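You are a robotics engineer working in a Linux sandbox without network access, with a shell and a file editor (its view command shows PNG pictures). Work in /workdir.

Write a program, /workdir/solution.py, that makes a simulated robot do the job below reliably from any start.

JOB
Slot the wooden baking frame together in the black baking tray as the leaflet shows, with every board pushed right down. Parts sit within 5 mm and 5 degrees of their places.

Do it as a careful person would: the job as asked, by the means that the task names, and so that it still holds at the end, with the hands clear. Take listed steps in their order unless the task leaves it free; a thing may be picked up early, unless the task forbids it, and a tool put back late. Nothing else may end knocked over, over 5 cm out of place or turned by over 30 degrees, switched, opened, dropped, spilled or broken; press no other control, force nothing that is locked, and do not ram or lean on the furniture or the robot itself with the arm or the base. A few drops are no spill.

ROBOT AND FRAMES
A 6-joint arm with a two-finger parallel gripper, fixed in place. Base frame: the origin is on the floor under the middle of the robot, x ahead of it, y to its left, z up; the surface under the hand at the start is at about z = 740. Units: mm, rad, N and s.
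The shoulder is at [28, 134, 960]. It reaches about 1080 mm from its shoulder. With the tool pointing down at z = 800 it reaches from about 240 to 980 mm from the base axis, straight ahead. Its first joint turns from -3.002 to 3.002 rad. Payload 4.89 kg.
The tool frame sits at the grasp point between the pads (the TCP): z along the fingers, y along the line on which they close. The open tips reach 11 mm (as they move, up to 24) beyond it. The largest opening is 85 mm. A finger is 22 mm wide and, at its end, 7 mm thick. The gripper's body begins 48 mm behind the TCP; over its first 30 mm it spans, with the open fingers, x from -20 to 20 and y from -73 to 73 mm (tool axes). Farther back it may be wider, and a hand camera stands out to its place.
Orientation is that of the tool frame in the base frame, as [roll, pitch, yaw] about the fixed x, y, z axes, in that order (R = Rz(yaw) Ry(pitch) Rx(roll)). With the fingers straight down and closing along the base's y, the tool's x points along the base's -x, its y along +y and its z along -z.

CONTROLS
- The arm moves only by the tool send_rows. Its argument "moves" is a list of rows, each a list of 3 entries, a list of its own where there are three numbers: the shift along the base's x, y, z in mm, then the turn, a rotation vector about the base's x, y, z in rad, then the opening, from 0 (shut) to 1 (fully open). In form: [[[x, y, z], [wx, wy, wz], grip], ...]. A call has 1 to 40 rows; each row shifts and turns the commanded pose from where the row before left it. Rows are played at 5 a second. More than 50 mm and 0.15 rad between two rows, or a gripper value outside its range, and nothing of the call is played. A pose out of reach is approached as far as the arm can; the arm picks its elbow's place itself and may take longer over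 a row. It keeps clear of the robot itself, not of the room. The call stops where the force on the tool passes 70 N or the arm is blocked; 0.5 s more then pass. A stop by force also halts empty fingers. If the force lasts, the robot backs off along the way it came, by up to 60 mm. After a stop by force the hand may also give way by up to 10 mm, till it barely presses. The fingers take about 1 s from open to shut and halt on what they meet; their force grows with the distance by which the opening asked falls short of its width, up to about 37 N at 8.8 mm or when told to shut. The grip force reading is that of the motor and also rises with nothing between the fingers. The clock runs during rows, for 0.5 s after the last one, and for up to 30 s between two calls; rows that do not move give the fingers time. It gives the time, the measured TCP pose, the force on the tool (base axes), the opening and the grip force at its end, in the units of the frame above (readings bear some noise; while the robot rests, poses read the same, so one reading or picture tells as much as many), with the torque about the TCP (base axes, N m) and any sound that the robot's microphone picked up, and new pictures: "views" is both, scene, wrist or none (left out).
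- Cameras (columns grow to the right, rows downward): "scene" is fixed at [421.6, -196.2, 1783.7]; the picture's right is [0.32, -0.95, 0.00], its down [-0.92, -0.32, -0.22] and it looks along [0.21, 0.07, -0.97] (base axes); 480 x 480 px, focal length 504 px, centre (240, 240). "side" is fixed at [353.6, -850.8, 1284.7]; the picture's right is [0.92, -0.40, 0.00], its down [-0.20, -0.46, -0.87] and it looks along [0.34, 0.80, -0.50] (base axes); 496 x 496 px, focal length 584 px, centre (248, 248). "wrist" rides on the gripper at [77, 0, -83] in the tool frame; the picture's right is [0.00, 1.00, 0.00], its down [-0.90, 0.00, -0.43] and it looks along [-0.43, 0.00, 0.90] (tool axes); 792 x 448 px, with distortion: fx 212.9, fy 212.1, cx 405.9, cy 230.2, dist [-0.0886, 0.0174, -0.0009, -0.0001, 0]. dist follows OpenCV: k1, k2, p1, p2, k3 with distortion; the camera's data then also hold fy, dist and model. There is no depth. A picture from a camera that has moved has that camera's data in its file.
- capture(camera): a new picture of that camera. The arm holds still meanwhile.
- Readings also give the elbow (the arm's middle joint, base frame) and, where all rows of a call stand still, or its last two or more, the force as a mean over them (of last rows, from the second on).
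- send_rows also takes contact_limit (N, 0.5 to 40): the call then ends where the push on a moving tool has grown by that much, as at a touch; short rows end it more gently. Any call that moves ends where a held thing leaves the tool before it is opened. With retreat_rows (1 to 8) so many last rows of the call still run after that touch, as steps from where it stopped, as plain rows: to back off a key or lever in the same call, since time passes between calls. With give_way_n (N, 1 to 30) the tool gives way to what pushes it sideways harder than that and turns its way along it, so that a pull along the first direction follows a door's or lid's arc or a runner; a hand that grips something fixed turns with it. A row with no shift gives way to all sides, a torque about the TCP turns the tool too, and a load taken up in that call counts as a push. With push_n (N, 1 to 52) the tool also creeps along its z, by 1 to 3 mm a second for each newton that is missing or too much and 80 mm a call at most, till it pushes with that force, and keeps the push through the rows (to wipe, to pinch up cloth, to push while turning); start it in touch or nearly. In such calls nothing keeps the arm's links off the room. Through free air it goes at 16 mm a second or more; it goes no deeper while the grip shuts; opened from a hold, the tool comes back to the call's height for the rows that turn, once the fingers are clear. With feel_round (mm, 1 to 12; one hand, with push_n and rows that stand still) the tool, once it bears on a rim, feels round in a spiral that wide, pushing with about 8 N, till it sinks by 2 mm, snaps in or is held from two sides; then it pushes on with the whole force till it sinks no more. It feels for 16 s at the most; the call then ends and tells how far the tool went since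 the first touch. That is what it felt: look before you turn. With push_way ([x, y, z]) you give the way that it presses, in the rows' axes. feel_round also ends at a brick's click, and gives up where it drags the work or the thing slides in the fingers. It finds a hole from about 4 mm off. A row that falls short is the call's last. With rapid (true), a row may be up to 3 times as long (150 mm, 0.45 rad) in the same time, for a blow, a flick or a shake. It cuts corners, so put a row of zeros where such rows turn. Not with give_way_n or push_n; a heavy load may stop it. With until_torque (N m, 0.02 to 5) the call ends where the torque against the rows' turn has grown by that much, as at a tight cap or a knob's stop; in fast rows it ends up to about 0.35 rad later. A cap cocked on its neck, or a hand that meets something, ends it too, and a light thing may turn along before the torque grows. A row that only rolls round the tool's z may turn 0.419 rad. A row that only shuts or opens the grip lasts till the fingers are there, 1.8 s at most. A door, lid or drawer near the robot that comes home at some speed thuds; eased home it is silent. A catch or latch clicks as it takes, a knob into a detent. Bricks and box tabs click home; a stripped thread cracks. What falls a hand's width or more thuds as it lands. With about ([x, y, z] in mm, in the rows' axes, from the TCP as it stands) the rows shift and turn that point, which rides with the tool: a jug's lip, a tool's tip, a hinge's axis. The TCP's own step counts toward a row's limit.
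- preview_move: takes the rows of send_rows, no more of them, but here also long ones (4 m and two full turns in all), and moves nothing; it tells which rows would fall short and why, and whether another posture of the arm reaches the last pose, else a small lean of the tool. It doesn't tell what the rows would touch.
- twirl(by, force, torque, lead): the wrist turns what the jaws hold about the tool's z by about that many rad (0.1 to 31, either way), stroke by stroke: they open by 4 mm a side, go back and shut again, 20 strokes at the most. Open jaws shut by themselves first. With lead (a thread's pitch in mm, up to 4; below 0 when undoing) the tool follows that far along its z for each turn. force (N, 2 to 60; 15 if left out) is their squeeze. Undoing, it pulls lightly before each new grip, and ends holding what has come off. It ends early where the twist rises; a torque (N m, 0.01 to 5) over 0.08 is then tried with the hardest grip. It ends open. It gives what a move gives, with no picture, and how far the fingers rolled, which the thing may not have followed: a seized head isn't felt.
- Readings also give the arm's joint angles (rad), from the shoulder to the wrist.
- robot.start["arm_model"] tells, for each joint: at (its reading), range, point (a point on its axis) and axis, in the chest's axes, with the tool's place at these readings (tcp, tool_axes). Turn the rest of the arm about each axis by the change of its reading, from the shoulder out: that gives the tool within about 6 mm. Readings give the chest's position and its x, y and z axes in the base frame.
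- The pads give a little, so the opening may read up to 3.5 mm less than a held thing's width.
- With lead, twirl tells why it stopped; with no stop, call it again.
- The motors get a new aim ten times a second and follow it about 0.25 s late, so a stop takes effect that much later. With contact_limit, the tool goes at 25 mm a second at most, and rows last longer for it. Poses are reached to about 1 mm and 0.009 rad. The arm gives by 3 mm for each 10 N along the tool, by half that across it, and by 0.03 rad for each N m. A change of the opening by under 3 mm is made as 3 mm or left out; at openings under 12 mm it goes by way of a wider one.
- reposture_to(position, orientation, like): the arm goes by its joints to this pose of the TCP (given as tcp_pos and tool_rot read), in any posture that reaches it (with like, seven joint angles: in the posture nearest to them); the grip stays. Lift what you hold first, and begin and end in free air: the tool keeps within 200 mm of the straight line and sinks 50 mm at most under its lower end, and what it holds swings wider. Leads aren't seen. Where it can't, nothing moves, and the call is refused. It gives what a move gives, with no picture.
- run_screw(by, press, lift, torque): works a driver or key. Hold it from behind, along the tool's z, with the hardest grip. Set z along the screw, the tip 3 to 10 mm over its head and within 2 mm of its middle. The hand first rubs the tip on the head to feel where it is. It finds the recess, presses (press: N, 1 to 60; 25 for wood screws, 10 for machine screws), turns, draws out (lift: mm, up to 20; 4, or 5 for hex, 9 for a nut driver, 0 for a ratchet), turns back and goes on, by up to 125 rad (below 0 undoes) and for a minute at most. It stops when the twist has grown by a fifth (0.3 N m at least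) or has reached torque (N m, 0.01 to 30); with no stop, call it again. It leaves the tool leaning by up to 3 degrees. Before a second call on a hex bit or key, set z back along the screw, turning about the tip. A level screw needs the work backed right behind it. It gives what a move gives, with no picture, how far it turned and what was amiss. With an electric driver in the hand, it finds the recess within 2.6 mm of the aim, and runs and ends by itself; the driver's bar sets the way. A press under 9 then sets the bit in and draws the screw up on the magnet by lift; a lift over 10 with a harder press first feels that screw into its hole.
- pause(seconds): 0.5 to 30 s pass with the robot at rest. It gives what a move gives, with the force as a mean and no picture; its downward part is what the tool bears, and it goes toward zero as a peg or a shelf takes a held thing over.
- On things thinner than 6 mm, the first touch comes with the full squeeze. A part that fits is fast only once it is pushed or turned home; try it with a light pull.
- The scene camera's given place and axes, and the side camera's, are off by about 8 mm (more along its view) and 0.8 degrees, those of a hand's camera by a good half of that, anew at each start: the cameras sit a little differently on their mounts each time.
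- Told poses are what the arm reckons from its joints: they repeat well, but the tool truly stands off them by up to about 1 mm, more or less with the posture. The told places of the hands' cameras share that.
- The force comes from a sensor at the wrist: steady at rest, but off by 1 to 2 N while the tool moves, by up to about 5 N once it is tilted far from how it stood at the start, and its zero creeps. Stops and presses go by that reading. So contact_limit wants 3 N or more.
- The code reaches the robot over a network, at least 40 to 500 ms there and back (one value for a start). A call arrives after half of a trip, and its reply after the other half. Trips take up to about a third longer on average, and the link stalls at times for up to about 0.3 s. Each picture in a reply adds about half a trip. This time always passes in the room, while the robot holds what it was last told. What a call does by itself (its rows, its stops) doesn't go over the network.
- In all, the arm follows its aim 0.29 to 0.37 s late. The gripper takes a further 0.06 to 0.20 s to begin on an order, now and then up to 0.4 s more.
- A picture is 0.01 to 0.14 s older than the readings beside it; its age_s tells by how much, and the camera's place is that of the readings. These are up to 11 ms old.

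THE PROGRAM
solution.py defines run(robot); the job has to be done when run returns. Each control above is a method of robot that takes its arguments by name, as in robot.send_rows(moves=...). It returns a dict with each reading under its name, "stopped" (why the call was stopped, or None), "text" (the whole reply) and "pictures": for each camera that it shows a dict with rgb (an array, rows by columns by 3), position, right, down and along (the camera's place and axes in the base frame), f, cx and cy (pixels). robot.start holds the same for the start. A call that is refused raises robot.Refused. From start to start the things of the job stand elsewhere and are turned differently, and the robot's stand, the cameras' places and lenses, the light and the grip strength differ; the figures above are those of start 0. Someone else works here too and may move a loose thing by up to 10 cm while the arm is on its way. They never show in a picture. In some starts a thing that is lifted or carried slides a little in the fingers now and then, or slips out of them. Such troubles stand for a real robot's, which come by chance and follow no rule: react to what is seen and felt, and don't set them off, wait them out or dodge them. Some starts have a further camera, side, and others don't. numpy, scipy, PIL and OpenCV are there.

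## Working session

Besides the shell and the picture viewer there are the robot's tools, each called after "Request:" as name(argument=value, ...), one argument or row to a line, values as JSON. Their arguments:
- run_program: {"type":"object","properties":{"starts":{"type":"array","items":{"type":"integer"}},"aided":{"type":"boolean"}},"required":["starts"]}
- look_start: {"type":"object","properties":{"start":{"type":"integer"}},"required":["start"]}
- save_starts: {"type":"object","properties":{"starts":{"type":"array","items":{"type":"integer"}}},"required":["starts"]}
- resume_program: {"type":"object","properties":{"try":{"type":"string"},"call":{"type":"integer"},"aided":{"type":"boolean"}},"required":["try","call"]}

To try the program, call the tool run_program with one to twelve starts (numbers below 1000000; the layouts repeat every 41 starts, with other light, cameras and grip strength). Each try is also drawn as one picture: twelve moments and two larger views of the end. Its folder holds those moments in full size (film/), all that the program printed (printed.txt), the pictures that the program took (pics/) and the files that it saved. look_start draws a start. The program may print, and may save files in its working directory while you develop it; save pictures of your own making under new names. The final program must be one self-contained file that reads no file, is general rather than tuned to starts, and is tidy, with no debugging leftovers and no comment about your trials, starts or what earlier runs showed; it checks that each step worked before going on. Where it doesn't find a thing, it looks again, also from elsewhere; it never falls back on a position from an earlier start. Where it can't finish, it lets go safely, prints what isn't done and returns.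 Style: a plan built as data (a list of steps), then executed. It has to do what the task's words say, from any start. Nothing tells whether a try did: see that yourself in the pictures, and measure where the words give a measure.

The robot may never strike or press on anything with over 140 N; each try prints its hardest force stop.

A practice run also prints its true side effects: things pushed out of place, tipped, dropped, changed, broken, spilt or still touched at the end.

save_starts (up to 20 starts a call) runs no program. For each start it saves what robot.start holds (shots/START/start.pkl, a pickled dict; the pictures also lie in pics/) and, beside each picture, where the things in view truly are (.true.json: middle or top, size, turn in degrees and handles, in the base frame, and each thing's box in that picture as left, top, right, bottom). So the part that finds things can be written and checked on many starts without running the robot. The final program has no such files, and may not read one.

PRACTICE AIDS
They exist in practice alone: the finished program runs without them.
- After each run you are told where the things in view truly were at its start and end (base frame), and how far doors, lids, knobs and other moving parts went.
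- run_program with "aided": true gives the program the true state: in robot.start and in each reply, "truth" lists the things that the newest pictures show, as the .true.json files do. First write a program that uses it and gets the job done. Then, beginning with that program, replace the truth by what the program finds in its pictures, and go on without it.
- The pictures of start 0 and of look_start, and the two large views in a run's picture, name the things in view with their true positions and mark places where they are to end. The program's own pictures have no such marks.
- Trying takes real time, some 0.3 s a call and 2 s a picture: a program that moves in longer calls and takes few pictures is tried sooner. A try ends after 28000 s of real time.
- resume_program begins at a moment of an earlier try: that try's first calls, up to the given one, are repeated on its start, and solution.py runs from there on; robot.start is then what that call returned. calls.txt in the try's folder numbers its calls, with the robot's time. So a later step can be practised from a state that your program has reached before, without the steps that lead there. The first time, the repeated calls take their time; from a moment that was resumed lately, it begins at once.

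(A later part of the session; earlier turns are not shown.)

```bash
cd /workdir && cat dev/part1_vision.py
```

```text
"""Slot the wooden baking frame together in the black baking tray.

The fixed camera tells roughly where things are. The hand camera, calibrated on
the tray, then measures each thing by fitting its known edges to the picture.
Lengths are in mm, angles in rad, forces in N; poses are 4 x 4 matrices.
"""
from dataclasses import dataclass

import cv2
import numpy as np
from scipy.spatial.transform import Rotation

TABLE = 740.0
STAND_TOP = TABLE + 6.0
TRAY_FLOOR = TABLE + 4.0
HEIGHT = 58.0                      # of every board
SLOT_DEPTH, CHAMFER = 29.3, 2.0
RAIL_Y, END_X, DIVIDER_X = 60.0, 132.0, 44.0    # places, from the tray's middle
THICK_SLOT, THIN_SLOT = 15.4, 10.3


# ---------------------------------------------------------------- geometry

def pose(at=(0, 0, 0), turn=(0, 0, 0)):
    matrix = np.eye(4)
    matrix[:3, :3] = Rotation.from_rotvec(turn).as_matrix()
    matrix[:3, 3] = at
    return matrix


def level(x, y, z, yaw=0.0):
    return pose((x, y, z), (0, 0, yaw))


def lifted(frame, by):
    return pose((0, 0, by)) @ frame


def at_height(frame, z):
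    return lifted(frame, z - frame[2, 3])


def apply(frame, points):
    return points @ frame[:3, :3].T + frame[:3, 3]


def turn_of(frame):
    return Rotation.from_matrix(frame[:3, :3]).as_rotvec()


def yaw_of(frame):
    return np.arctan2(frame[1, 0], frame[0, 0])


def wrap(angle, period=2 * np.pi):
    return (angle + period / 2) % period - period / 2


def unit(vectors):
    return vectors / np.linalg.norm(vectors, axis=-1, keepdims=True)


def apart(a, b):
    return np.linalg.norm(a[:2, 3] - b[:2, 3])


def facing(frame, yaw):
    """The frame or its half turn about z, whichever points nearer to yaw."""
    return frame if abs(wrap(yaw_of(frame) - yaw)) <= np.pi / 2 else frame @ level(0, 0, 0, np.pi)


def hidden_by(boxes, frame, eye, points):
    """Which points the boxes (low and high corners in frame) hide from the eye."""
    back = np.linalg.inv(frame)
    eye = apply(back, eye)
    rays = apply(back, points) - eye + 1e-7
    a = (boxes[None, :, 0] - eye) / rays[:, None]
    b = (boxes[None, :, 1] - eye) / rays[:, None]
    enter, leave = np.minimum(a, b).max(2), np.maximum(a, b).min(2)
    short = 1 - 1.5 / np.linalg.norm(rays, axis=1)[:, None]
    return ((enter < leave) & (enter < short) & (leave > 0)).any(1)


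inv = np.linalg.inv
DOWN = pose(turn=(0, np.pi, 0))    # fingers down, hand camera on the side of -x


# ------------------------------------------------------------------ shapes

class Shape:
    """An outline in x and z, drawn out along y, with points along its edges."""

    def __init__(self, name, colour, outline, width, boxes, core):
        self.name, self.colour = name, colour
        outline = np.array(outline, float)
        self.half = np.array([outline[:, 0].max(), width / 2, outline[:, 1].max()])
        self.boxes = np.sort(np.array(boxes, float), axis=1) + [[0.1], [-0.1]]
        self.core = np.array(core, float)
        corners = np.insert(outline, 1, 0, axis=1)
        ahead = np.roll(corners, -1, axis=0)
        y = np.array([0.0, 1.0, 0.0])
        normals = np.cross(y, unit(ahead - corners))
        normals *= np.sign((normals * corners).sum(1) @ np.linalg.norm(ahead - corners, axis=1))
        side = y * width / 2
        rows = []
        for i, (a, b) in enumerate(zip(corners, ahead)):
            for p, q, other in ((a - side, b - side, -y), (a + side, b + side, y),
                                (a - side, a + side, normals[i - 1])):
                length = np.linalg.norm(q - p)
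                if length > 6:
                    count = int(length / (1.5 if length < 16 else 3))
                    rows += [(p + s * unit(q - p), unit(q - p), normals[i], other)
                             for s in np.linspace(2, length - 2, count)]
        self.points, self.tangents, self.face_a, self.face_b = np.array(rows).transpose(1, 0, 2)


def board(name, colour, length, thickness, slots, slots_up):
    """A board on its edge, with slots (middle, width) cut to half its height."""
    x, y, z = length / 2, thickness / 2, HEIGHT / 2
    root = z - SLOT_DEPTH
    cuts = sorted([-x, x] + [side * middle + wall * width / 2 for middle, width in slots
                             for side in (-1, 1) for wall in (-1, 1)])
    outline, boxes = [], [((-x, -y, -z), (x, y, root))]
    core = [(u, 0, -z / 2) for u in np.linspace(4 - x, x - 4, 10)]
    for a, b in zip(cuts[::2], cuts[1::2]):
        outline += [(a, root), (a, z - CHAMFER), (a + CHAMFER, z),
                    (b - CHAMFER, z), (b, z - CHAMFER), (b, root)]
        boxes += [((a, -y, root), (b, y, z - CHAMFER)), ((a + CHAMFER, -y, root), (b - CHAMFER, y, z))]
        core += [(u, 0, z - 5) for u in np.linspace(a + 5, b - 5, 2 + int((b - a) / 50))]
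    outline[0], outline[-1] = (-x, -z), (x, -z)
    flip = np.array([1, 1, 1 if slots_up else -1])
    return Shape(name, colour, np.array(outline) * flip[::2], thickness,
                 np.array(boxes) * flip, np.array(core) * flip)


def tray(length, width, height, wall):
    x, y, z = length / 2, width / 2, height / 2
    walls = [((-x, s * y, -z), (x, s * (y - wall), z)) for s in (-1, 1)]
    walls += [((s * x, -y, -z), (s * (x - wall), y, z)) for s in (-1, 1)]
    core = [(u, s * (y - 7), z) for u in np.linspace(7 - x, x - 7, 8) for s in (-1, 1)]
    core += [(s * (x - 7), v, z) for v in np.linspace(7 - y, y - 7, 6) for s in (-1, 1)]
    return Shape("baking tray", "black", [(-x, -z), (x, -z), (x, z), (-x, z)], width,
                 walls + [((-x, -y, -z), (x, y, wall - z))], core)


TRAY = tray(332, 192, 16, 3)
LONG = board("long board", "pale", 320, 14, [(END_X, THICK_SLOT), (DIVIDER_X, THIN_SLOT)], True)
END = board("end board", "pale", 180, 14, [(RAIL_Y, THICK_SLOT)], False)
DIVIDER = board("thin divider", "dark", 180, 9, [(RAIL_Y, THICK_SLOT)], False)

# How far a fit may move a thing along and about its own axes (standard deviations).
ON_TABLE = (30, 30, 0.02, 1e-4, 1e-4, 0.3)
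STANDING = (30, 30, 0.3, 0.003, 0.001, 0.3)
IN_HAND = (10, 0.5, 3, 0.002, 0.05, 0.01)
MOUNT = (6, 6, 6, 0.01, 0.01, 0.01)


@dataclass(eq=False)
class Thing:
    shape: Shape
    pose: np.ndarray
    slack: tuple = STANDING
    score: float = 0.0


# ------------------------------------------------------------------ vision

class View:
    """A picture with its camera, and maps of the colours that matter."""

    def __init__(self, picture, mount=np.eye(4), tool=None, opening=0.0):
        self.rgb = np.asarray(picture["rgb"], np.float32)
        axes = np.column_stack([picture[key] for key in ("right", "down", "along")])
        self.told = pose(picture["position"], Rotation.from_matrix(axes).as_rotvec())
        self.camera = self.told @ mount
        self.focal = np.array([picture["f"], picture.get("fy", picture["f"])])
        self.centre = np.array([picture["cx"], picture["cy"]]) - 0.5
        self.dist = picture.get("dist", np.zeros(5))
        self.tool, gap = tool, opening / 2
        self.gripper = np.array([((-22, -gap - 45, -120), (22, gap + 45, -12)),
                                 ((-14, gap - 2, -12), (14, gap + 22, 26)),
                                 ((-14, -gap - 22, -12), (14, 2 - gap, 26))])
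        self.maps = self.colour_maps()

    def colour_maps(self):
        smooth = cv2.GaussianBlur(self.rgb, (0, 0), 0.7)
        pixels = smooth[::4, ::4].reshape(-1, 3)
        light = pixels.min(1)
        table = np.median(pixels[light >= np.percentile(light, 80)], axis=0)
        r, g, b = np.moveaxis(smooth / table, 2, 0)

        def ramp(value, low, high):
            return np.clip((value - low) / (high - low), 0, 1)

        warmth = (r - b) / (r + b + 0.1)
        wood = ramp(warmth, 0.11, 0.19) * ramp((r - g) / (r + g + 0.1), 0.025, 0.055)
        yellow = ramp((g - b) / np.maximum(r - b, 1e-3), 0.38, 0.48)
        grey = (1 - wood) * ramp(warmth, -0.28, -0.2)
        return {"wood": wood, "pale": wood * yellow, "dark": wood * (1 - yellow),
                "black": grey * ramp(g, 0.62, 0.5)}

    def pixels(self, local):
        """Pixels of points in the camera's own frame; far off the picture if behind it."""
        depth = np.maximum(local[..., 2], 1.0)
        x, y = np.clip(local[..., 0] / depth, -4, 4), np.clip(local[..., 1] / depth, -4, 4)
        k1, k2, p1, p2, k3 = self.dist
        r2 = x * x + y * y
        gain = 1 + r2 * (k1 + r2 * (k2 + r2 * k3))
        bent = np.stack([x * gain + 2 * p1 * x * y + p2 * (r2 + 2 * x * x),
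                         y * gain + 2 * p2 * x * y + p1 * (r2 + 2 * y * y)], axis=-1)
        return bent * self.focal + self.centre

    def project(self, points):
        return self.pixels(apply(inv(self.camera), points))

    def shows(self, points, others=(), border=4):
        """Which points lie in the picture, hidden neither by the hand nor by the others."""
        pixels, eye = self.project(points), self.camera[:3, 3]
        seen = ((pixels > border) & (pixels < np.array(self.rgb.shape[1::-1]) - border)).all(1)
        if self.tool is not None:
            seen &= ~hidden_by(self.gripper, self.tool, eye, points)
        for other in others:
            seen &= ~hidden_by(other.shape.boxes, other.pose, eye, points)
        return seen


def sample(image, pixels):
    pixels = pixels.astype(np.float32)
    return cv2.remap(image, pixels[..., 0], pixels[..., 1], cv2.INTER_LINEAR, borderMode=cv2.BORDER_REPLICATE)


def rate(view, shape, rest, spots, others=()):
    """How well the picture shows the shape at each spot (x, y, yaw), from 0 to 1.

    rest is its pose at the spot (0, 0, 0). Its colour must lie within its outline, and not round it.
    """
    half = np.abs(rest[:3, :3]) @ shape.half
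    cos, sin = np.cos(spots[:, 2:]), np.sin(spots[:, 2:])
    eye = view.camera[:2, 3] - spots[:, :2]
    eye = np.hstack([cos * eye[:, :1] + sin * eye[:, 1:], cos * eye[:, 1:] - sin * eye[:, :1]])

    def mean(colour, x, y, z):
        x, y, z = np.broadcast_arrays(spots[:, :1] + cos * x - sin * y, spots[:, 1:2] + sin * x + cos * y, z)
        points = np.stack([x, y, z], axis=-1)
        seen = view.shows(points.reshape(-1, 3), others).reshape(x.shape)
        return (sample(view.maps[colour], view.project(points)) * seen).sum(1), seen.sum(1)

    inside, count = mean(shape.colour, *apply(rest, shape.core).T)
    score = inside / np.maximum(count, 0.35 * len(shape.core))
    for axis in (0, 1):
        spill = count = 0
        for side in (-1, 1):
            broad = half[1 - axis] > 20
            ring = [np.linspace(-0.8, 0.8, 8) * half[1 - axis] if broad else 0] * 2
            ring[axis] = side * (half[axis] + (6 if broad else np.array([6, 15, 25])))
            z = rest[2, 3] + np.where(side * eye[:, axis:axis + 1] > half[axis] + 6, -half[2], half[2])
            total, seen = mean(shape.colour, *ring, z)
            spill, count = spill + total, count + seen
        score *= 1 - (spill + 0.15) / (count + 0.5)
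    return score


def grid(middle, reach, step):
    """All spots (x, y, yaw) within reach of the middle."""
    axes = [m + s * np.arange(-round(r / s), round(r / s) + 1) for m, r, s in zip(middle, reach, step)]
    return np.stack(np.meshgrid(*axes, indexing="ij"), axis=-1).reshape(-1, 3)


def search(view, shape, rest, spots, others=(), most=1):
    """The best of the spots for the shape, each clear of the better ones, as things."""
    probes = apply(rest, shape.core)[[0, 4, 9]]
    likely = np.zeros(len(spots))
    cos, sin = np.cos(spots[:, 2]), np.sin(spots[:, 2])
    size = np.array(view.rgb.shape[1::-1]) - 1
    for x, y, z in probes:
        points = np.column_stack([spots[:, 0] + cos * x - sin * y, spots[:, 1] + sin * x + cos * y,
                                  np.full(len(spots), z)])
        u, v = np.clip(view.project(points), 0, size).round().astype(int).T
        likely += view.maps[shape.colour][v, u]
    spots = spots[likely >= min(1.5, likely.max())]
    scores = np.concatenate([rate(view, shape, rest, part, others)
                             for part in np.array_split(spots, 1 + len(spots) // 3000)])
    found = []
    while len(found) < most and scores.max() > 0:
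        best = spots[scores.argmax()]
        near = grid(best, (4, 4, 0.03), (1.4, 1.4, 0.01))
        fine = rate(view, shape, rest, near, others)
        x, y, yaw = near[fine > fine.max() - 0.01].mean(0)
        found.append(Thing(shape, level(x, y, 0, yaw) @ rest, score=fine.max()))
        offset = apply(inv(level(x, y, 0, yaw)), np.column_stack([spots[:, :2], 0 * scores]))
        room = np.abs(rest[:2, :3]) @ shape.half + 25
        scores = np.where((np.abs(offset[:, :2]) < room).all(1), 0, scores)
    return found


def find_edges(view, thing, others, reach):
    """Match the thing's edges with those in the picture, up to reach pixels away.

    Gives the matched points of the shape, their pixels and normals, and how many were sought.
    """
    shape = thing.shape
    sight = unit(apply(inv(thing.pose), view.camera[:3, 3]) - shape.points)
    a, b = (sight * shape.face_a).sum(1), (sight * shape.face_b).sum(1)
    usable = (np.maximum(a, b) > 0.1) & (np.minimum(a, b) < -0.02)
    coarse = reach > 3
    if not coarse and shape is not TRAY:
        square = np.abs((shape.face_a * shape.face_b).sum(1)) < 0.1
        usable |= square & (np.minimum(a, b) > 0.15)
    index = np.flatnonzero(usable)
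    index = index[view.shows(apply(thing.pose, shape.points[index]), [thing, *others], border=8)]
    if not len(index):
        return np.zeros((0, 3)), np.zeros((0, 2)), np.zeros((0, 2)), 0
    points = shape.points[index]
    pixels = view.project(apply(thing.pose, points))
    along = unit(view.project(apply(thing.pose, points + 0.5 * shape.tangents[index])) - pixels)
    outward = view.project(apply(thing.pose, points + shape.face_a[index] + shape.face_b[index])) - pixels
    normals = along[:, ::-1] * [1, -1]
    normals *= np.where((normals * outward).sum(1) < 0, -1, 1)[:, None]

    steps = np.arange(-reach - 1, reach + 1.01, 0.25)
    image = view.maps[shape.colour] if coarse else view.rgb
    profile = sum(sample(image, (pixels + k * along)[:, None] + steps[:, None] * normals[:, None])
                  for k in (-1, 0, 1)) / 3
    drop = profile[:, :-6] - profile[:, 6:]
    strength = drop / 0.25 if coarse else np.linalg.norm(drop, axis=2) / 16
    steps = steps[3:-3]
    before, here, after = strength[:, :-2], strength[:, 1:-1], strength[:, 2:]
    peaks = (here >= before) & (here >= after) & (here > 1)
    best = (peaks * here * np.exp(-0.5 * (steps[1:-1] / reach) ** 2)).argmax(1)
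    rows = np.arange(len(best))
    before, here, after = before[rows, best], here[rows, best], after[rows, best]
    shift = steps[best + 1] + 0.125 * (before - after) / np.minimum(before - 2 * here + after, -1e-6)
    good = peaks[rows, best]
    return points[good], (pixels + shift[:, None] * normals)[good], normals[good], len(index)


def fit(views, things, others=(), calibrate=False, reaches=(10, 6, 4, 2.5, 2, 1.5)):
    """Move the things till their edges lie on those of the pictures.

    With calibrate, the hand camera's place on its mount is fitted too. Each thing's
    score becomes the share of its edges that match, in the view where that is least.
    """
    starts = [thing.pose for thing in things]
    mount = inv(views[0].told) @ views[0].camera
    slack = np.concatenate([thing.slack for thing in things] + [MOUNT if calibrate else [1e-6] * 6])
    change = np.zeros(len(slack))
    for reach in reaches:
        blocks, misses, shares = [], [], np.zeros((len(views), len(things)))
        for v, view in enumerate(views):
            for t, thing in enumerate(things):
                rest = [other for other in (*things, *others) if other is not thing]
                points, pixels, normals, sought = find_edges(view, thing, rest, reach)
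                to_camera = inv(view.camera) @ thing.pose
                local = apply(to_camera, points)
                miss = ((view.pixels(local) - pixels) * normals).sum(1)
                slope = np.column_stack([((view.pixels(local + 0.01 * axis) - pixels) * normals).sum(1) - miss
                                         for axis in np.eye(3)]) / 0.01
                own = slope @ to_camera[:3, :3]
                block = np.zeros((len(miss), len(slack)))
                block[:, 6 * t:6 * t + 6] = np.hstack([own, np.cross(points, own)])
                block[:, -6:] = -np.hstack([slope, np.cross(local, slope)])
                blocks.append(block)
                misses.append(miss)
                shares[v, t] = (np.abs(miss) < 0.8).sum() / max(sought, 30)
        jacobian, miss = np.vstack(blocks) * slack, np.concatenate(misses)
        step = np.zeros(len(slack))
        for scale in reach * np.array([1, 0.6, 0.4, 0.3, 0.2, 0.2, 0.2]):
            weighted = jacobian.T / (1 + ((miss + jacobian @ step) / scale) ** 2)
            step = -np.linalg.solve(weighted @ jacobian + np.eye(len(slack)), weighted @ miss + change / slack)
        change += step * slack
        moves = [pose(part[:3], part[3:]) for part in change.reshape(-1, 6)]
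        for thing, start, move, share in zip(things, starts, moves, shares.min(0)):
            thing.pose, thing.score = start @ move, share
        for view in views:
            view.camera = view.told @ mount @ moves[-1]


def survey(view, shape, rest, most, others=(), middle=(720, -120), reach=(400, 720)):
    """Search a stretch of the table for the shape, turned any way."""
    spots = grid((*middle, 0), (*reach, 0), (6, 6, 1))
    top = np.column_stack([spots[:, :2], np.full(len(spots), rest[2, 3])])
    u, v = np.clip(view.project(top), 0, np.array(view.rgb.shape[1::-1]) - 1).round().astype(int).T
    spots = spots[(view.maps[shape.colour][v, u] > 0.4) & view.shows(top)]
    if not len(spots):
        return []
    yaws = np.arange(0, np.pi, 8 / shape.half[0])
    spots = np.column_stack([np.repeat(spots[:, :2], len(yaws), axis=0), np.tile(yaws, len(spots))])
    return search(view, shape, rest, spots, others, most)
```

```bash
cd /workdir && cat dev/part2_job.py; cat dev/shim.py; cat dev/build.sh; ls runs
```

```text
# --------------------------------------------------------------------- arm

FULL_OPENING, OPEN = 85.0, 38.0
BITE = 11.0                        # the TCP grips this far under a board's top
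TRAVEL_Z = 878.0                   # a carried board clears the standing ones
GRASP_REACH, LOOK_REACH = 905.0, 890.0    # from the first joint's axis, fingers down
CAMERA_OUT = 77.0
PARK = level(300, 250, 1030) @ DOWN


class Mishap(Exception):
    """A step went wrong in a way that another try may mend."""


class Arm:
    def __init__(self, robot):
        self.robot = robot
        self.read(robot.start)
        self.aim, self.opening = self.pose, min(self.width, FULL_OPENING)
        self.axis = (np.array(robot.start["chest position"]) + robot.start["arm_model"]["point"][0])[:2]

    def read(self, reply):
        self.pose = pose(reply["tcp_pos"], Rotation.from_euler("xyz", reply["tool_rot"]).as_rotvec())
        self.width = reply["width"]
        self.force = np.array(reply.get("mean force", reply["ft_force"]))

    def radius(self, frame):
        return np.linalg.norm(frame[:2, 3] - self.axis)

    def within(self, frame, reach):
        """The frame, drawn in towards the arm if it is farther out than reach."""
        inward = unit(self.axis - frame[:2, 3]) * max(0.0, self.radius(frame) - reach)
        return pose((*inward, 0)) @ frame

    def play(self, rows, **options):
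        """Send rows of (shift, turn); gives why they were stopped, if they were."""
        moves = [[list(map(float, shift)), list(map(float, turn)), self.opening / FULL_OPENING]
                 for shift, turn in rows]
        for first in range(0, len(moves), 40):
            reply = self.robot.send_rows(moves=moves[first:first + 40], **options)
            self.read(reply)
            if reply["stopped"]:
                self.aim = self.pose
                return reply["stopped"]
        return None

    def move(self, *path, step=40.0, rest=1, **options):
        """Go through the poses in straight lines, at most step mm a row."""
        rows = []
        for goal in path:
            shift, turn = goal[:3, 3] - self.aim[:3, 3], turn_of(goal @ inv(self.aim))
            count = int(np.ceil(max(np.linalg.norm(shift) / step, np.linalg.norm(turn) / 0.14) - 1e-3))
            shares = [0.5, *[1.0] * (count - 1), 0.5] if count > 2 else [1.0] * count
            rows += [(shift * share / sum(shares), turn * share / sum(shares)) for share in shares]
            self.aim = goal
        stopped = self.play(rows + [(np.zeros(3), np.zeros(3))] * rest, **options)
        if np.linalg.norm(self.pose[:3, 3] - self.aim[:3, 3]) > 15:
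            self.aim = self.pose
        return stopped

    def trim(self, goal):
        """Take out what is left of the error after a move to the goal."""
        for _ in range(3):
            shift, turn = goal[:3, 3] - self.pose[:3, 3], turn_of(goal @ inv(self.pose))
            shift = np.where(np.abs(shift) > 0.6, shift, 0)
            turn = np.where(np.abs(turn) > 0.005, turn, 0)
            if not shift.any() and not turn.any():
                break
            self.play([(shift, turn), (np.zeros(3), np.zeros(3))])
        self.aim = goal

    def grip(self, opening):
        self.opening = opening
        self.move(rest=4)

    def view(self, mount):
        picture = self.robot.capture(camera="wrist")["pictures"]["wrist"]
        return View(picture, mount, self.pose, self.width)


# --------------------------------------------------------------------- job

@dataclass(frozen=True)
class Place:
    """Where a board belongs, from the tray's middle."""
    shape: Shape
    x: float
    y: float

    def on(self, tray_pose):
        yaw = 0 if self.shape is LONG else np.pi / 2
        return at_height(tray_pose @ level(self.x, self.y, 0, yaw), TRAY_FLOOR + HEIGHT / 2)


HOLD = inv(pose((0, 0, HEIGHT / 2 - BITE)) @ DOWN)     # a gripped board, in the tool frame
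TRAY_REST = level(0, 0, TABLE + TRAY.half[2])
BOARD_REST = level(0, 0, STAND_TOP + HEIGHT / 2)
CALIBRATION_VIEWS = [(0, 50, 900, -1.7), (-60, -50, 980, -0.6), (-10, 0, 860, 0.5), (-30, -50, 900, 1.7)]


class Job:
    def __init__(self, robot):
        self.robot, self.arm = robot, Arm(robot)
        self.mount = np.eye(4)
        self.scene_error = np.zeros(3)
        self.tray = None
        self.loose = []            # boards still to be put in
        self.frame = {}            # place -> board in the tray
        self.held = None           # board in the hand, with its pose in the tool frame
        self.drawn = np.zeros(3)   # how far the stand has been drawn from its place

    # ---- getting about

    def go(self, goal):
        """Travel above everything to the goal, keeping in front of the leaflet."""
        arm = self.arm
        z = max(TRAVEL_Z, min(goal[2, 3], arm.aim[2, 3]))
        start = at_height(arm.aim, max(arm.aim[2, 3], z))
        end = at_height(goal, max(goal[2, 3], z))
        path = [start, end, goal]
        turn = yaw_of(end @ DOWN) - yaw_of(start @ DOWN)
        if apart(start, end) > 120 or abs(turn) > 0.3:
            limit = 800.0
            if self.tray:
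                swing = self.held.shape.half[0] if self.held else 40
                limit = self.tray.pose[0, 3] + np.abs(self.tray.pose[0, :3]) @ TRAY.half + 30 - swing
            a, b = (pose((min(0, limit - p[0, 3]), 0, 0)) @ p for p in (start, end))
            half_way = level(*(a[:3, 3] + b[:3, 3]) / 2, yaw_of(start @ DOWN) + turn / 2) @ DOWN
            path[1:1] = [a, half_way, b]
        stopped = arm.move(*path, step=32.0 if self.held else 45.0)
        if stopped:
            raise Mishap(f"the arm was stopped on its way ({stopped})")

    def handy(self, frame):
        """The frame or its half turn, whichever suits the wrist better."""
        yaw = np.clip(yaw_of(self.arm.aim @ DOWN), -0.3, 0.3)
        return facing(frame, yaw)

    def look_down(self, frame, z):
        """A picture with the hand camera over the frame's origin."""
        tool = at_height(frame @ pose((CAMERA_OUT, 0, 0)), z) @ DOWN
        self.go(self.arm.within(tool, LOOK_REACH - 0.3 * max(0, z - 900)))
        return self.arm.view(self.mount)

    # ---- finding things

    def find_things(self):
        """Clear the fixed camera's view and find the tray and the loose boards in it."""
        self.go(PARK)
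        view = View(self.robot.capture(camera="scene")["pictures"]["scene"])
        view.camera = pose(self.scene_error) @ view.camera
        trays = survey(view, TRAY, TRAY_REST, 1, list(self.frame.values()))
        if not trays or trays[0].score < 0.5:
            raise Mishap("the tray is not to be seen")
        if self.tray is None or apart(self.tray.pose, trays[0].pose) > 15:
            self.tray = trays[0]
            self.tray.slack = ON_TABLE
        self.loose = []
        for shape in (LONG, END, DIVIDER):
            left = 2 - sum(place.shape is shape for place in self.frame)
            known = [*self.frame.values(), *self.loose]
            self.loose += [thing for thing in survey(view, shape, BOARD_REST, left, known) if thing.score > 0.4]

    def sight(self, view, guess, others=()):
        """The thing as the picture shows it, near the guess or else farther off; or None."""
        shape, rest = guess.shape, level(0, 0, guess.pose[2, 3])
        near = grid((*guess.pose[:2, 3], yaw_of(guess.pose)), (24, 24, 0.1), (4, 4, 0.025))
        for find in (lambda: search(view, shape, rest, near, others),
                     lambda: survey(view, shape, rest, 1, others, guess.pose[:2, 3], (130, 130))):
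            for thing in find():
                if thing.score > 0.6:
                    thing.pose, thing.slack = facing(thing.pose, yaw_of(guess.pose)), guess.slack
                    fit([view], [thing], others)
                    if thing.score > 0.55:
                        return thing
        return None

    def calibrate(self):
        """Measure the tray from four sides, and with it how the hand camera sits on its mount."""
        rough, views = self.tray, []
        for dx, dy, z, yaw in CALIBRATION_VIEWS:
            x, y = self.tray.pose[:2, 3]
            views.append(self.look_down(level(x + dx, y + dy, 0, yaw), z))
            seen = self.sight(views[-1], self.tray)
            if seen is None:
                raise Mishap("the hand camera does not find the tray")
            self.tray = seen
        fit(views, [self.tray], calibrate=True, reaches=(16, 12, 8, 6, 4, 2.5, 2, 1.5))
        if self.tray.score < 0.7:
            raise Mishap("the views of the tray do not agree")
        self.mount = inv(views[0].told) @ views[0].camera
        error = self.tray.pose[:3, 3] - rough.pose[:3, 3]
        self.scene_error += error
        for thing in self.loose:
            thing.pose = pose(error) @ thing.pose

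    def measure_loose(self, guess):
        frame = self.handy(guess.pose)
        view = self.look_down(frame @ pose((-0.45 * guess.shape.half[0], 0, 0)), 890)
        seen = self.sight(view, guess, list(self.frame.values()))
        if seen is None:
            self.loose.remove(guess)
            raise Mishap(f"the {guess.shape.name} is not where it was")
        guess.pose = self.handy(seen.pose)

    def measure_frame(self, view, others=()):
        """Find the tray and the boards in it anew."""
        boards = list(self.frame.values())
        before = self.tray.pose
        fit([view], [self.tray], [*boards, *others], reaches=(6, 4, 2.5, 2))
        if self.tray.score < 0.6:
            self.tray.pose = before
            seen = self.sight(view, self.tray, others)
            if seen is None:
                raise Mishap("the tray is not where it was")
            self.tray = seen
            for thing in boards:
                thing.pose = seen.pose @ inv(before) @ thing.pose
        if boards:
            fit([view], boards, [self.tray, *others], reaches=(6, 4, 2.5, 2, 1.5))

    # ---- handling boards

    def grasp(self, thing):
        arm = self.arm
        tool = at_height(thing.pose, thing.pose[2, 3]) @ inv(HOLD)
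        tool = level(*tool[:3, 3], yaw_of(thing.pose)) @ DOWN
        arm.opening = OPEN
        above = lifted(tool, BITE + 30)
        arm.move(at_height(above, max(above[2, 3], arm.aim[2, 3] - 20)), above)
        arm.trim(above)
        if arm.move(tool, step=5.0, contact_limit=8):
            raise Mishap(f"the fingers met something above the {thing.shape.name}")
        arm.grip(0)
        if abs(arm.width - 2 * thing.shape.half[1]) > 2.5:
            arm.grip(OPEN)
            raise Mishap(f"the fingers did not close on the {thing.shape.name}")

    def draw_in(self, far):
        """Bring a board into reach by drawing its stand along with the nearest board in it."""
        arm = self.arm
        normal = far.pose[:3, 1] * np.sign(far.pose[:2, 1] @ (arm.axis - far.pose[:2, 3]))
        mates = [thing for thing in self.loose if thing is not far and apart(thing.pose, far.pose) < 220
                 and abs(apply(inv(far.pose), thing.pose[:3, 3])[0]) < 30]
        ways = [way for way in range(150) if arm.radius(pose(way * normal) @ far.pose) < GRASP_REACH - 3]
        if not mates or not ways:
            raise Mishap(f"the {far.shape.name} is out of reach")
        handle = min(mates, key=lambda thing: arm.radius(thing.pose))
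        self.measure_loose(handle)
        self.grasp(handle)
        shift = self.slide((ways[0] + 2) * normal)
        arm.grip(OPEN)
        self.drawn += shift
        for thing in (far, *mates):
            thing.pose = pose(shift) @ thing.pose

    def slide(self, shift):
        start = self.arm.pose[:3, 3]
        self.arm.move(pose(shift) @ self.arm.aim, step=5.0, contact_limit=8)
        return (self.arm.pose[:3, 3] - start) * [1, 1, 0]

    def fetch(self, shape):
        if not any(thing.shape is shape for thing in self.loose):
            self.find_things()
        boards = [thing for thing in self.loose if thing.shape is shape]
        if not boards:
            raise Mishap(f"no {shape.name} is to be seen")
        thing = max(boards, key=lambda board: self.arm.radius(board.pose))
        self.arm.opening = OPEN
        self.measure_loose(thing)
        if self.arm.radius(thing.pose) > GRASP_REACH:
            self.draw_in(thing)
            self.measure_loose(thing)
        self.grasp(thing)
        self.loose.remove(thing)
        self.held = Thing(shape, inv(self.arm.pose) @ thing.pose, IN_HAND)
        self.held.pose = HOLD @ pose((self.held.pose[0, 3] * -1, 0, 0))
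        if self.drawn.any() and len(self.frame) == 5:
            self.drawn += self.slide(-self.drawn)
        self.arm.move(lifted(self.arm.aim, 25), step=10.0, rest=0)

    def measure_held(self, view):
        thing = Thing(self.held.shape, view.tool @ self.held.pose, IN_HAND)
        fit([view], [thing], reaches=(16, 8, 4, 2.5, 2, 1.5))
        if thing.score < 0.4:
            raise Mishap(f"the {thing.shape.name} is not in the hand")
        self.held.pose = inv(view.tool) @ thing.pose
        return thing

    def seat(self, place):
        """Where the board has to go, given the long boards that stand already."""
        rails = [(p, thing) for p, thing in self.frame.items() if p.shape is LONG and p != place]
        if not rails:
            return place.on(self.tray.pose)
        yaw = yaw_of(self.tray.pose)
        if place.shape is LONG:
            other, rail = rails[0]
            middle = apply(facing(rail.pose, yaw), np.array([0, place.y - other.y, 0]))
            return level(*middle[:2], TRAY_FLOOR + HEIGHT / 2, yaw_of(rail.pose))
        a, b = (apply(facing(rail.pose, yaw), np.array([place.x, 0, 0])) for _, rail in rails)
        return level(*(a + b)[:2] / 2, TRAY_FLOOR + HEIGHT / 2, np.arctan2(*(b - a)[1::-1]))

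    def put_down(self, place):
        arm = self.arm
        seat = self.handy(self.seat(place))
        back = -35 if place.shape is LONG else 40
        self.go(arm.within(at_height(seat @ pose((back, 0, 0)), 895) @ DOWN, LOOK_REACH))
        view = arm.view(self.mount)
        self.measure_frame(view, [self.measure_held(view)])
        seat = facing(self.seat(place), yaw_of(seat))
        tool = seat @ inv(self.held.pose)
        above = lifted(tool, 22 if place.shape is LONG else HEIGHT + 6)
        arm.move(at_height(above, TRAVEL_Z), above, step=20.0)
        arm.trim(above)
        arm.move(lifted(tool, 3), step=4.0, contact_limit=8)
        arm.move(lifted(tool, -6), step=1.0, contact_limit=8)
        arm.grip(OPEN)
        self.frame[place] = Thing(place.shape, seat)
        self.held = None

    def inspect(self):
        across = self.handy(self.tray.pose @ level(0, 0, 0, np.pi / 2))
        self.measure_frame(self.look_down(across @ pose((-25, 0, 0)), 900))

    def put_in(self, shape, x, y):
        self.fetch(shape)
        self.put_down(Place(shape, x, y))
        self.inspect()

    def leave(self):
        self.go(at_height(self.arm.aim, 950))


PLAN = [
    ("find the parts", Job.find_things),
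    ("measure the tray", Job.calibrate),
    ("stand the first long board in the tray", Job.put_in, LONG, 0, RAIL_Y),
    ("stand the second long board in the tray", Job.put_in, LONG, 0, -RAIL_Y),
    ("slot in the first end board", Job.put_in, END, END_X, 0),
    ("slot in the second end board", Job.put_in, END, -END_X, 0),
    ("slot in the first divider", Job.put_in, DIVIDER, DIVIDER_X, 0),
    ("slot in the second divider", Job.put_in, DIVIDER, -DIVIDER_X, 0),
    ("take the hand away", Job.leave),
]


def run(robot):
    job = Job(robot)
    for words, step, *arguments in PLAN:
        for _ in range(3):
            try:
                step(job, *arguments)
                break
            except Mishap as mishap:
                print(f"{words}: {mishap}")
                if job.held:
                    return
        else:
            return


# ======================= practice shim (not part of the final program) =======================
import pickle as _pk, traceback as _tb, time as _time
_LOG = []; _REC = []; _STD = ('time','tcp_pos','tool_rot','ft_force','mean force','moment','width','finger_force','joint angles','elbow','chest position','chest axes',"joints allow a turn about the tool's z of")
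def _log(*a): _LOG.append(' '.join(str(x) for x in a))
def _fmt(M):
    return '(%.1f %.1f %.1f y%.2f p%.2f r%.2f)' % (*M[:3, 3], np.degrees(wrap(yaw_of(M), np.pi)), np.degrees(np.arcsin(np.clip(M[2, 0], -1, 1))), np.degrees(np.arcsin(np.clip(M[2, 1], -1, 1))))
class _Robot:
    def __init__(s, r): s.r = r; s.start = r.start; s.Refused = r.Refused; s.n = 0; s.last = {}; _REC.append(('start', {}, r.start))
    def __getattr__(s, name):
        def call(**kw):
            rep = getattr(s.r, name)(**kw); s.n += 1; _REC.append((name, kw, rep))
            if name == 'capture':
                _log(f'  #{s.n} capture', kw['camera'])
                if 'truth' in rep:
                    now = sorted((t['name'][:5], *t['centre'], t['yaw'], t['tilt']) for t in rep['truth'])
                    new = [t for t in now if t not in s.last]; s.last.update({t: 1 for t in new})
                    if new: _log('     TRUTH', ' '.join('%s(%d %d %d y%d t%d)' % t for t in new))
            elif 'tcp_pos' in rep:
                mv = kw.get('moves', [[[0]*3,[0]*3,0]]); d = np.sum([m[0] for m in mv], 0)
                extra = [l for l in rep['text'].split('\n') if l.split(':')[0] not in _STD]
                _log(f"  #{s.n} t{rep['time']:.0f} n{len(mv)} d{np.round(d,1).tolist()}", {k: v for k, v in kw.items() if k != 'moves'} or '', '->', rep['tcp_pos'], 'F', np.round(rep.get('mean force', rep['ft_force']),1).tolist(), 'w', rep['width'], ('STOP ' + rep['stopped']) if rep['stopped'] else '', extra or '')
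            else: _log(f'  #{s.n}', name, rep.get('text', '')[:200])
            return rep
        return call
def _wrap(name):
    f = getattr(Job, name, None)
    if f is None: return
    def g(job, *a, **k):
        if name in ('fetch', 'put_down', 'draw_in', 'calibrate', 'stand_up', 'press', 'mend', 'true_up'): _log('==', name, [getattr(getattr(x, 'shape', x), 'name', '') for x in a])
        r = f(job, *a, **k)
        if name == 'find_things': _log('   found', _fmt(job.tray.pose), [(t.shape.name[:4], _fmt(t.pose), round(float(t.score), 2)) for t in job.loose])
        if name == 'calibrate': _log('   mount', job.mount[:3, 3].round(2), np.degrees(turn_of(job.mount)).round(2), 'tray', _fmt(job.tray.pose), round(job.tray.score, 2), 'scene', job.scene_error.round())
        if name == 'sight': _log('   sight', a[1].shape.name, r and (_fmt(r.pose), round(float(r.score), 2)))
        if name == 'measure_held' and job.held: _log('   held', _fmt(inv(HOLD) @ job.held.pose), r and round(r.score, 2))
        if name == 'measure_frame': _log('   tray', _fmt(job.tray.pose), round(job.tray.score, 2), ' '.join('%s%s%.2f' % (p.shape.name[0], _fmt(inv(p.on(job.tray.pose)) @ facing(t.pose, yaw_of(p.on(job.tray.pose)))), t.score) for p, t in job.frame.items()))
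        return r
    setattr(Job, name, g)
    for i, st in enumerate(PLAN):
        if st[1] is f: PLAN[i] = (st[0], g, *st[2:])
for _n in ('find_things', 'calibrate', 'sight', 'measure_held', 'measure_frame', 'fetch', 'put_down', 'draw_in', 'stand_up', 'press', 'mend', 'true_up'): _wrap(_n)
_run = run; _print = print
def print(*a): _log('PRINT', *a); _print(*a)
def run(robot):
    try: _run(_Robot(robot))
    except Exception: print(_tb.format_exc())
    finally:
        if type(robot).__name__ != 'Replay':
            open('log.txt', 'w').write('\n'.join(_LOG) + '\n')
            for _, _, rep in _REC:
                for p in rep.get('pictures', {}).values():
                    if not isinstance(p['rgb'], bytes): p['rgb'] = cv2.imencode('.png', np.ascontiguousarray(p['rgb']))[1].tobytes()
            _pk.dump(_REC, open('rec.pkl', 'wb'))
#!/bin/bash
cd /workdir; cat dev/part1_vision.py dev/part2_job.py > dev/core.py
if [ "$1" = final ]; then cp dev/core.py solution.py; else cat dev/core.py dev/shim.py > solution.py; fi
python3 -c "import solution"
002_start1
004_start0
005_start0
007_start0
008_start1
009_start15
009_start17
009_start21
009_start5
010_start0
011_start0
011_start1
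011_start15
011_start35
```

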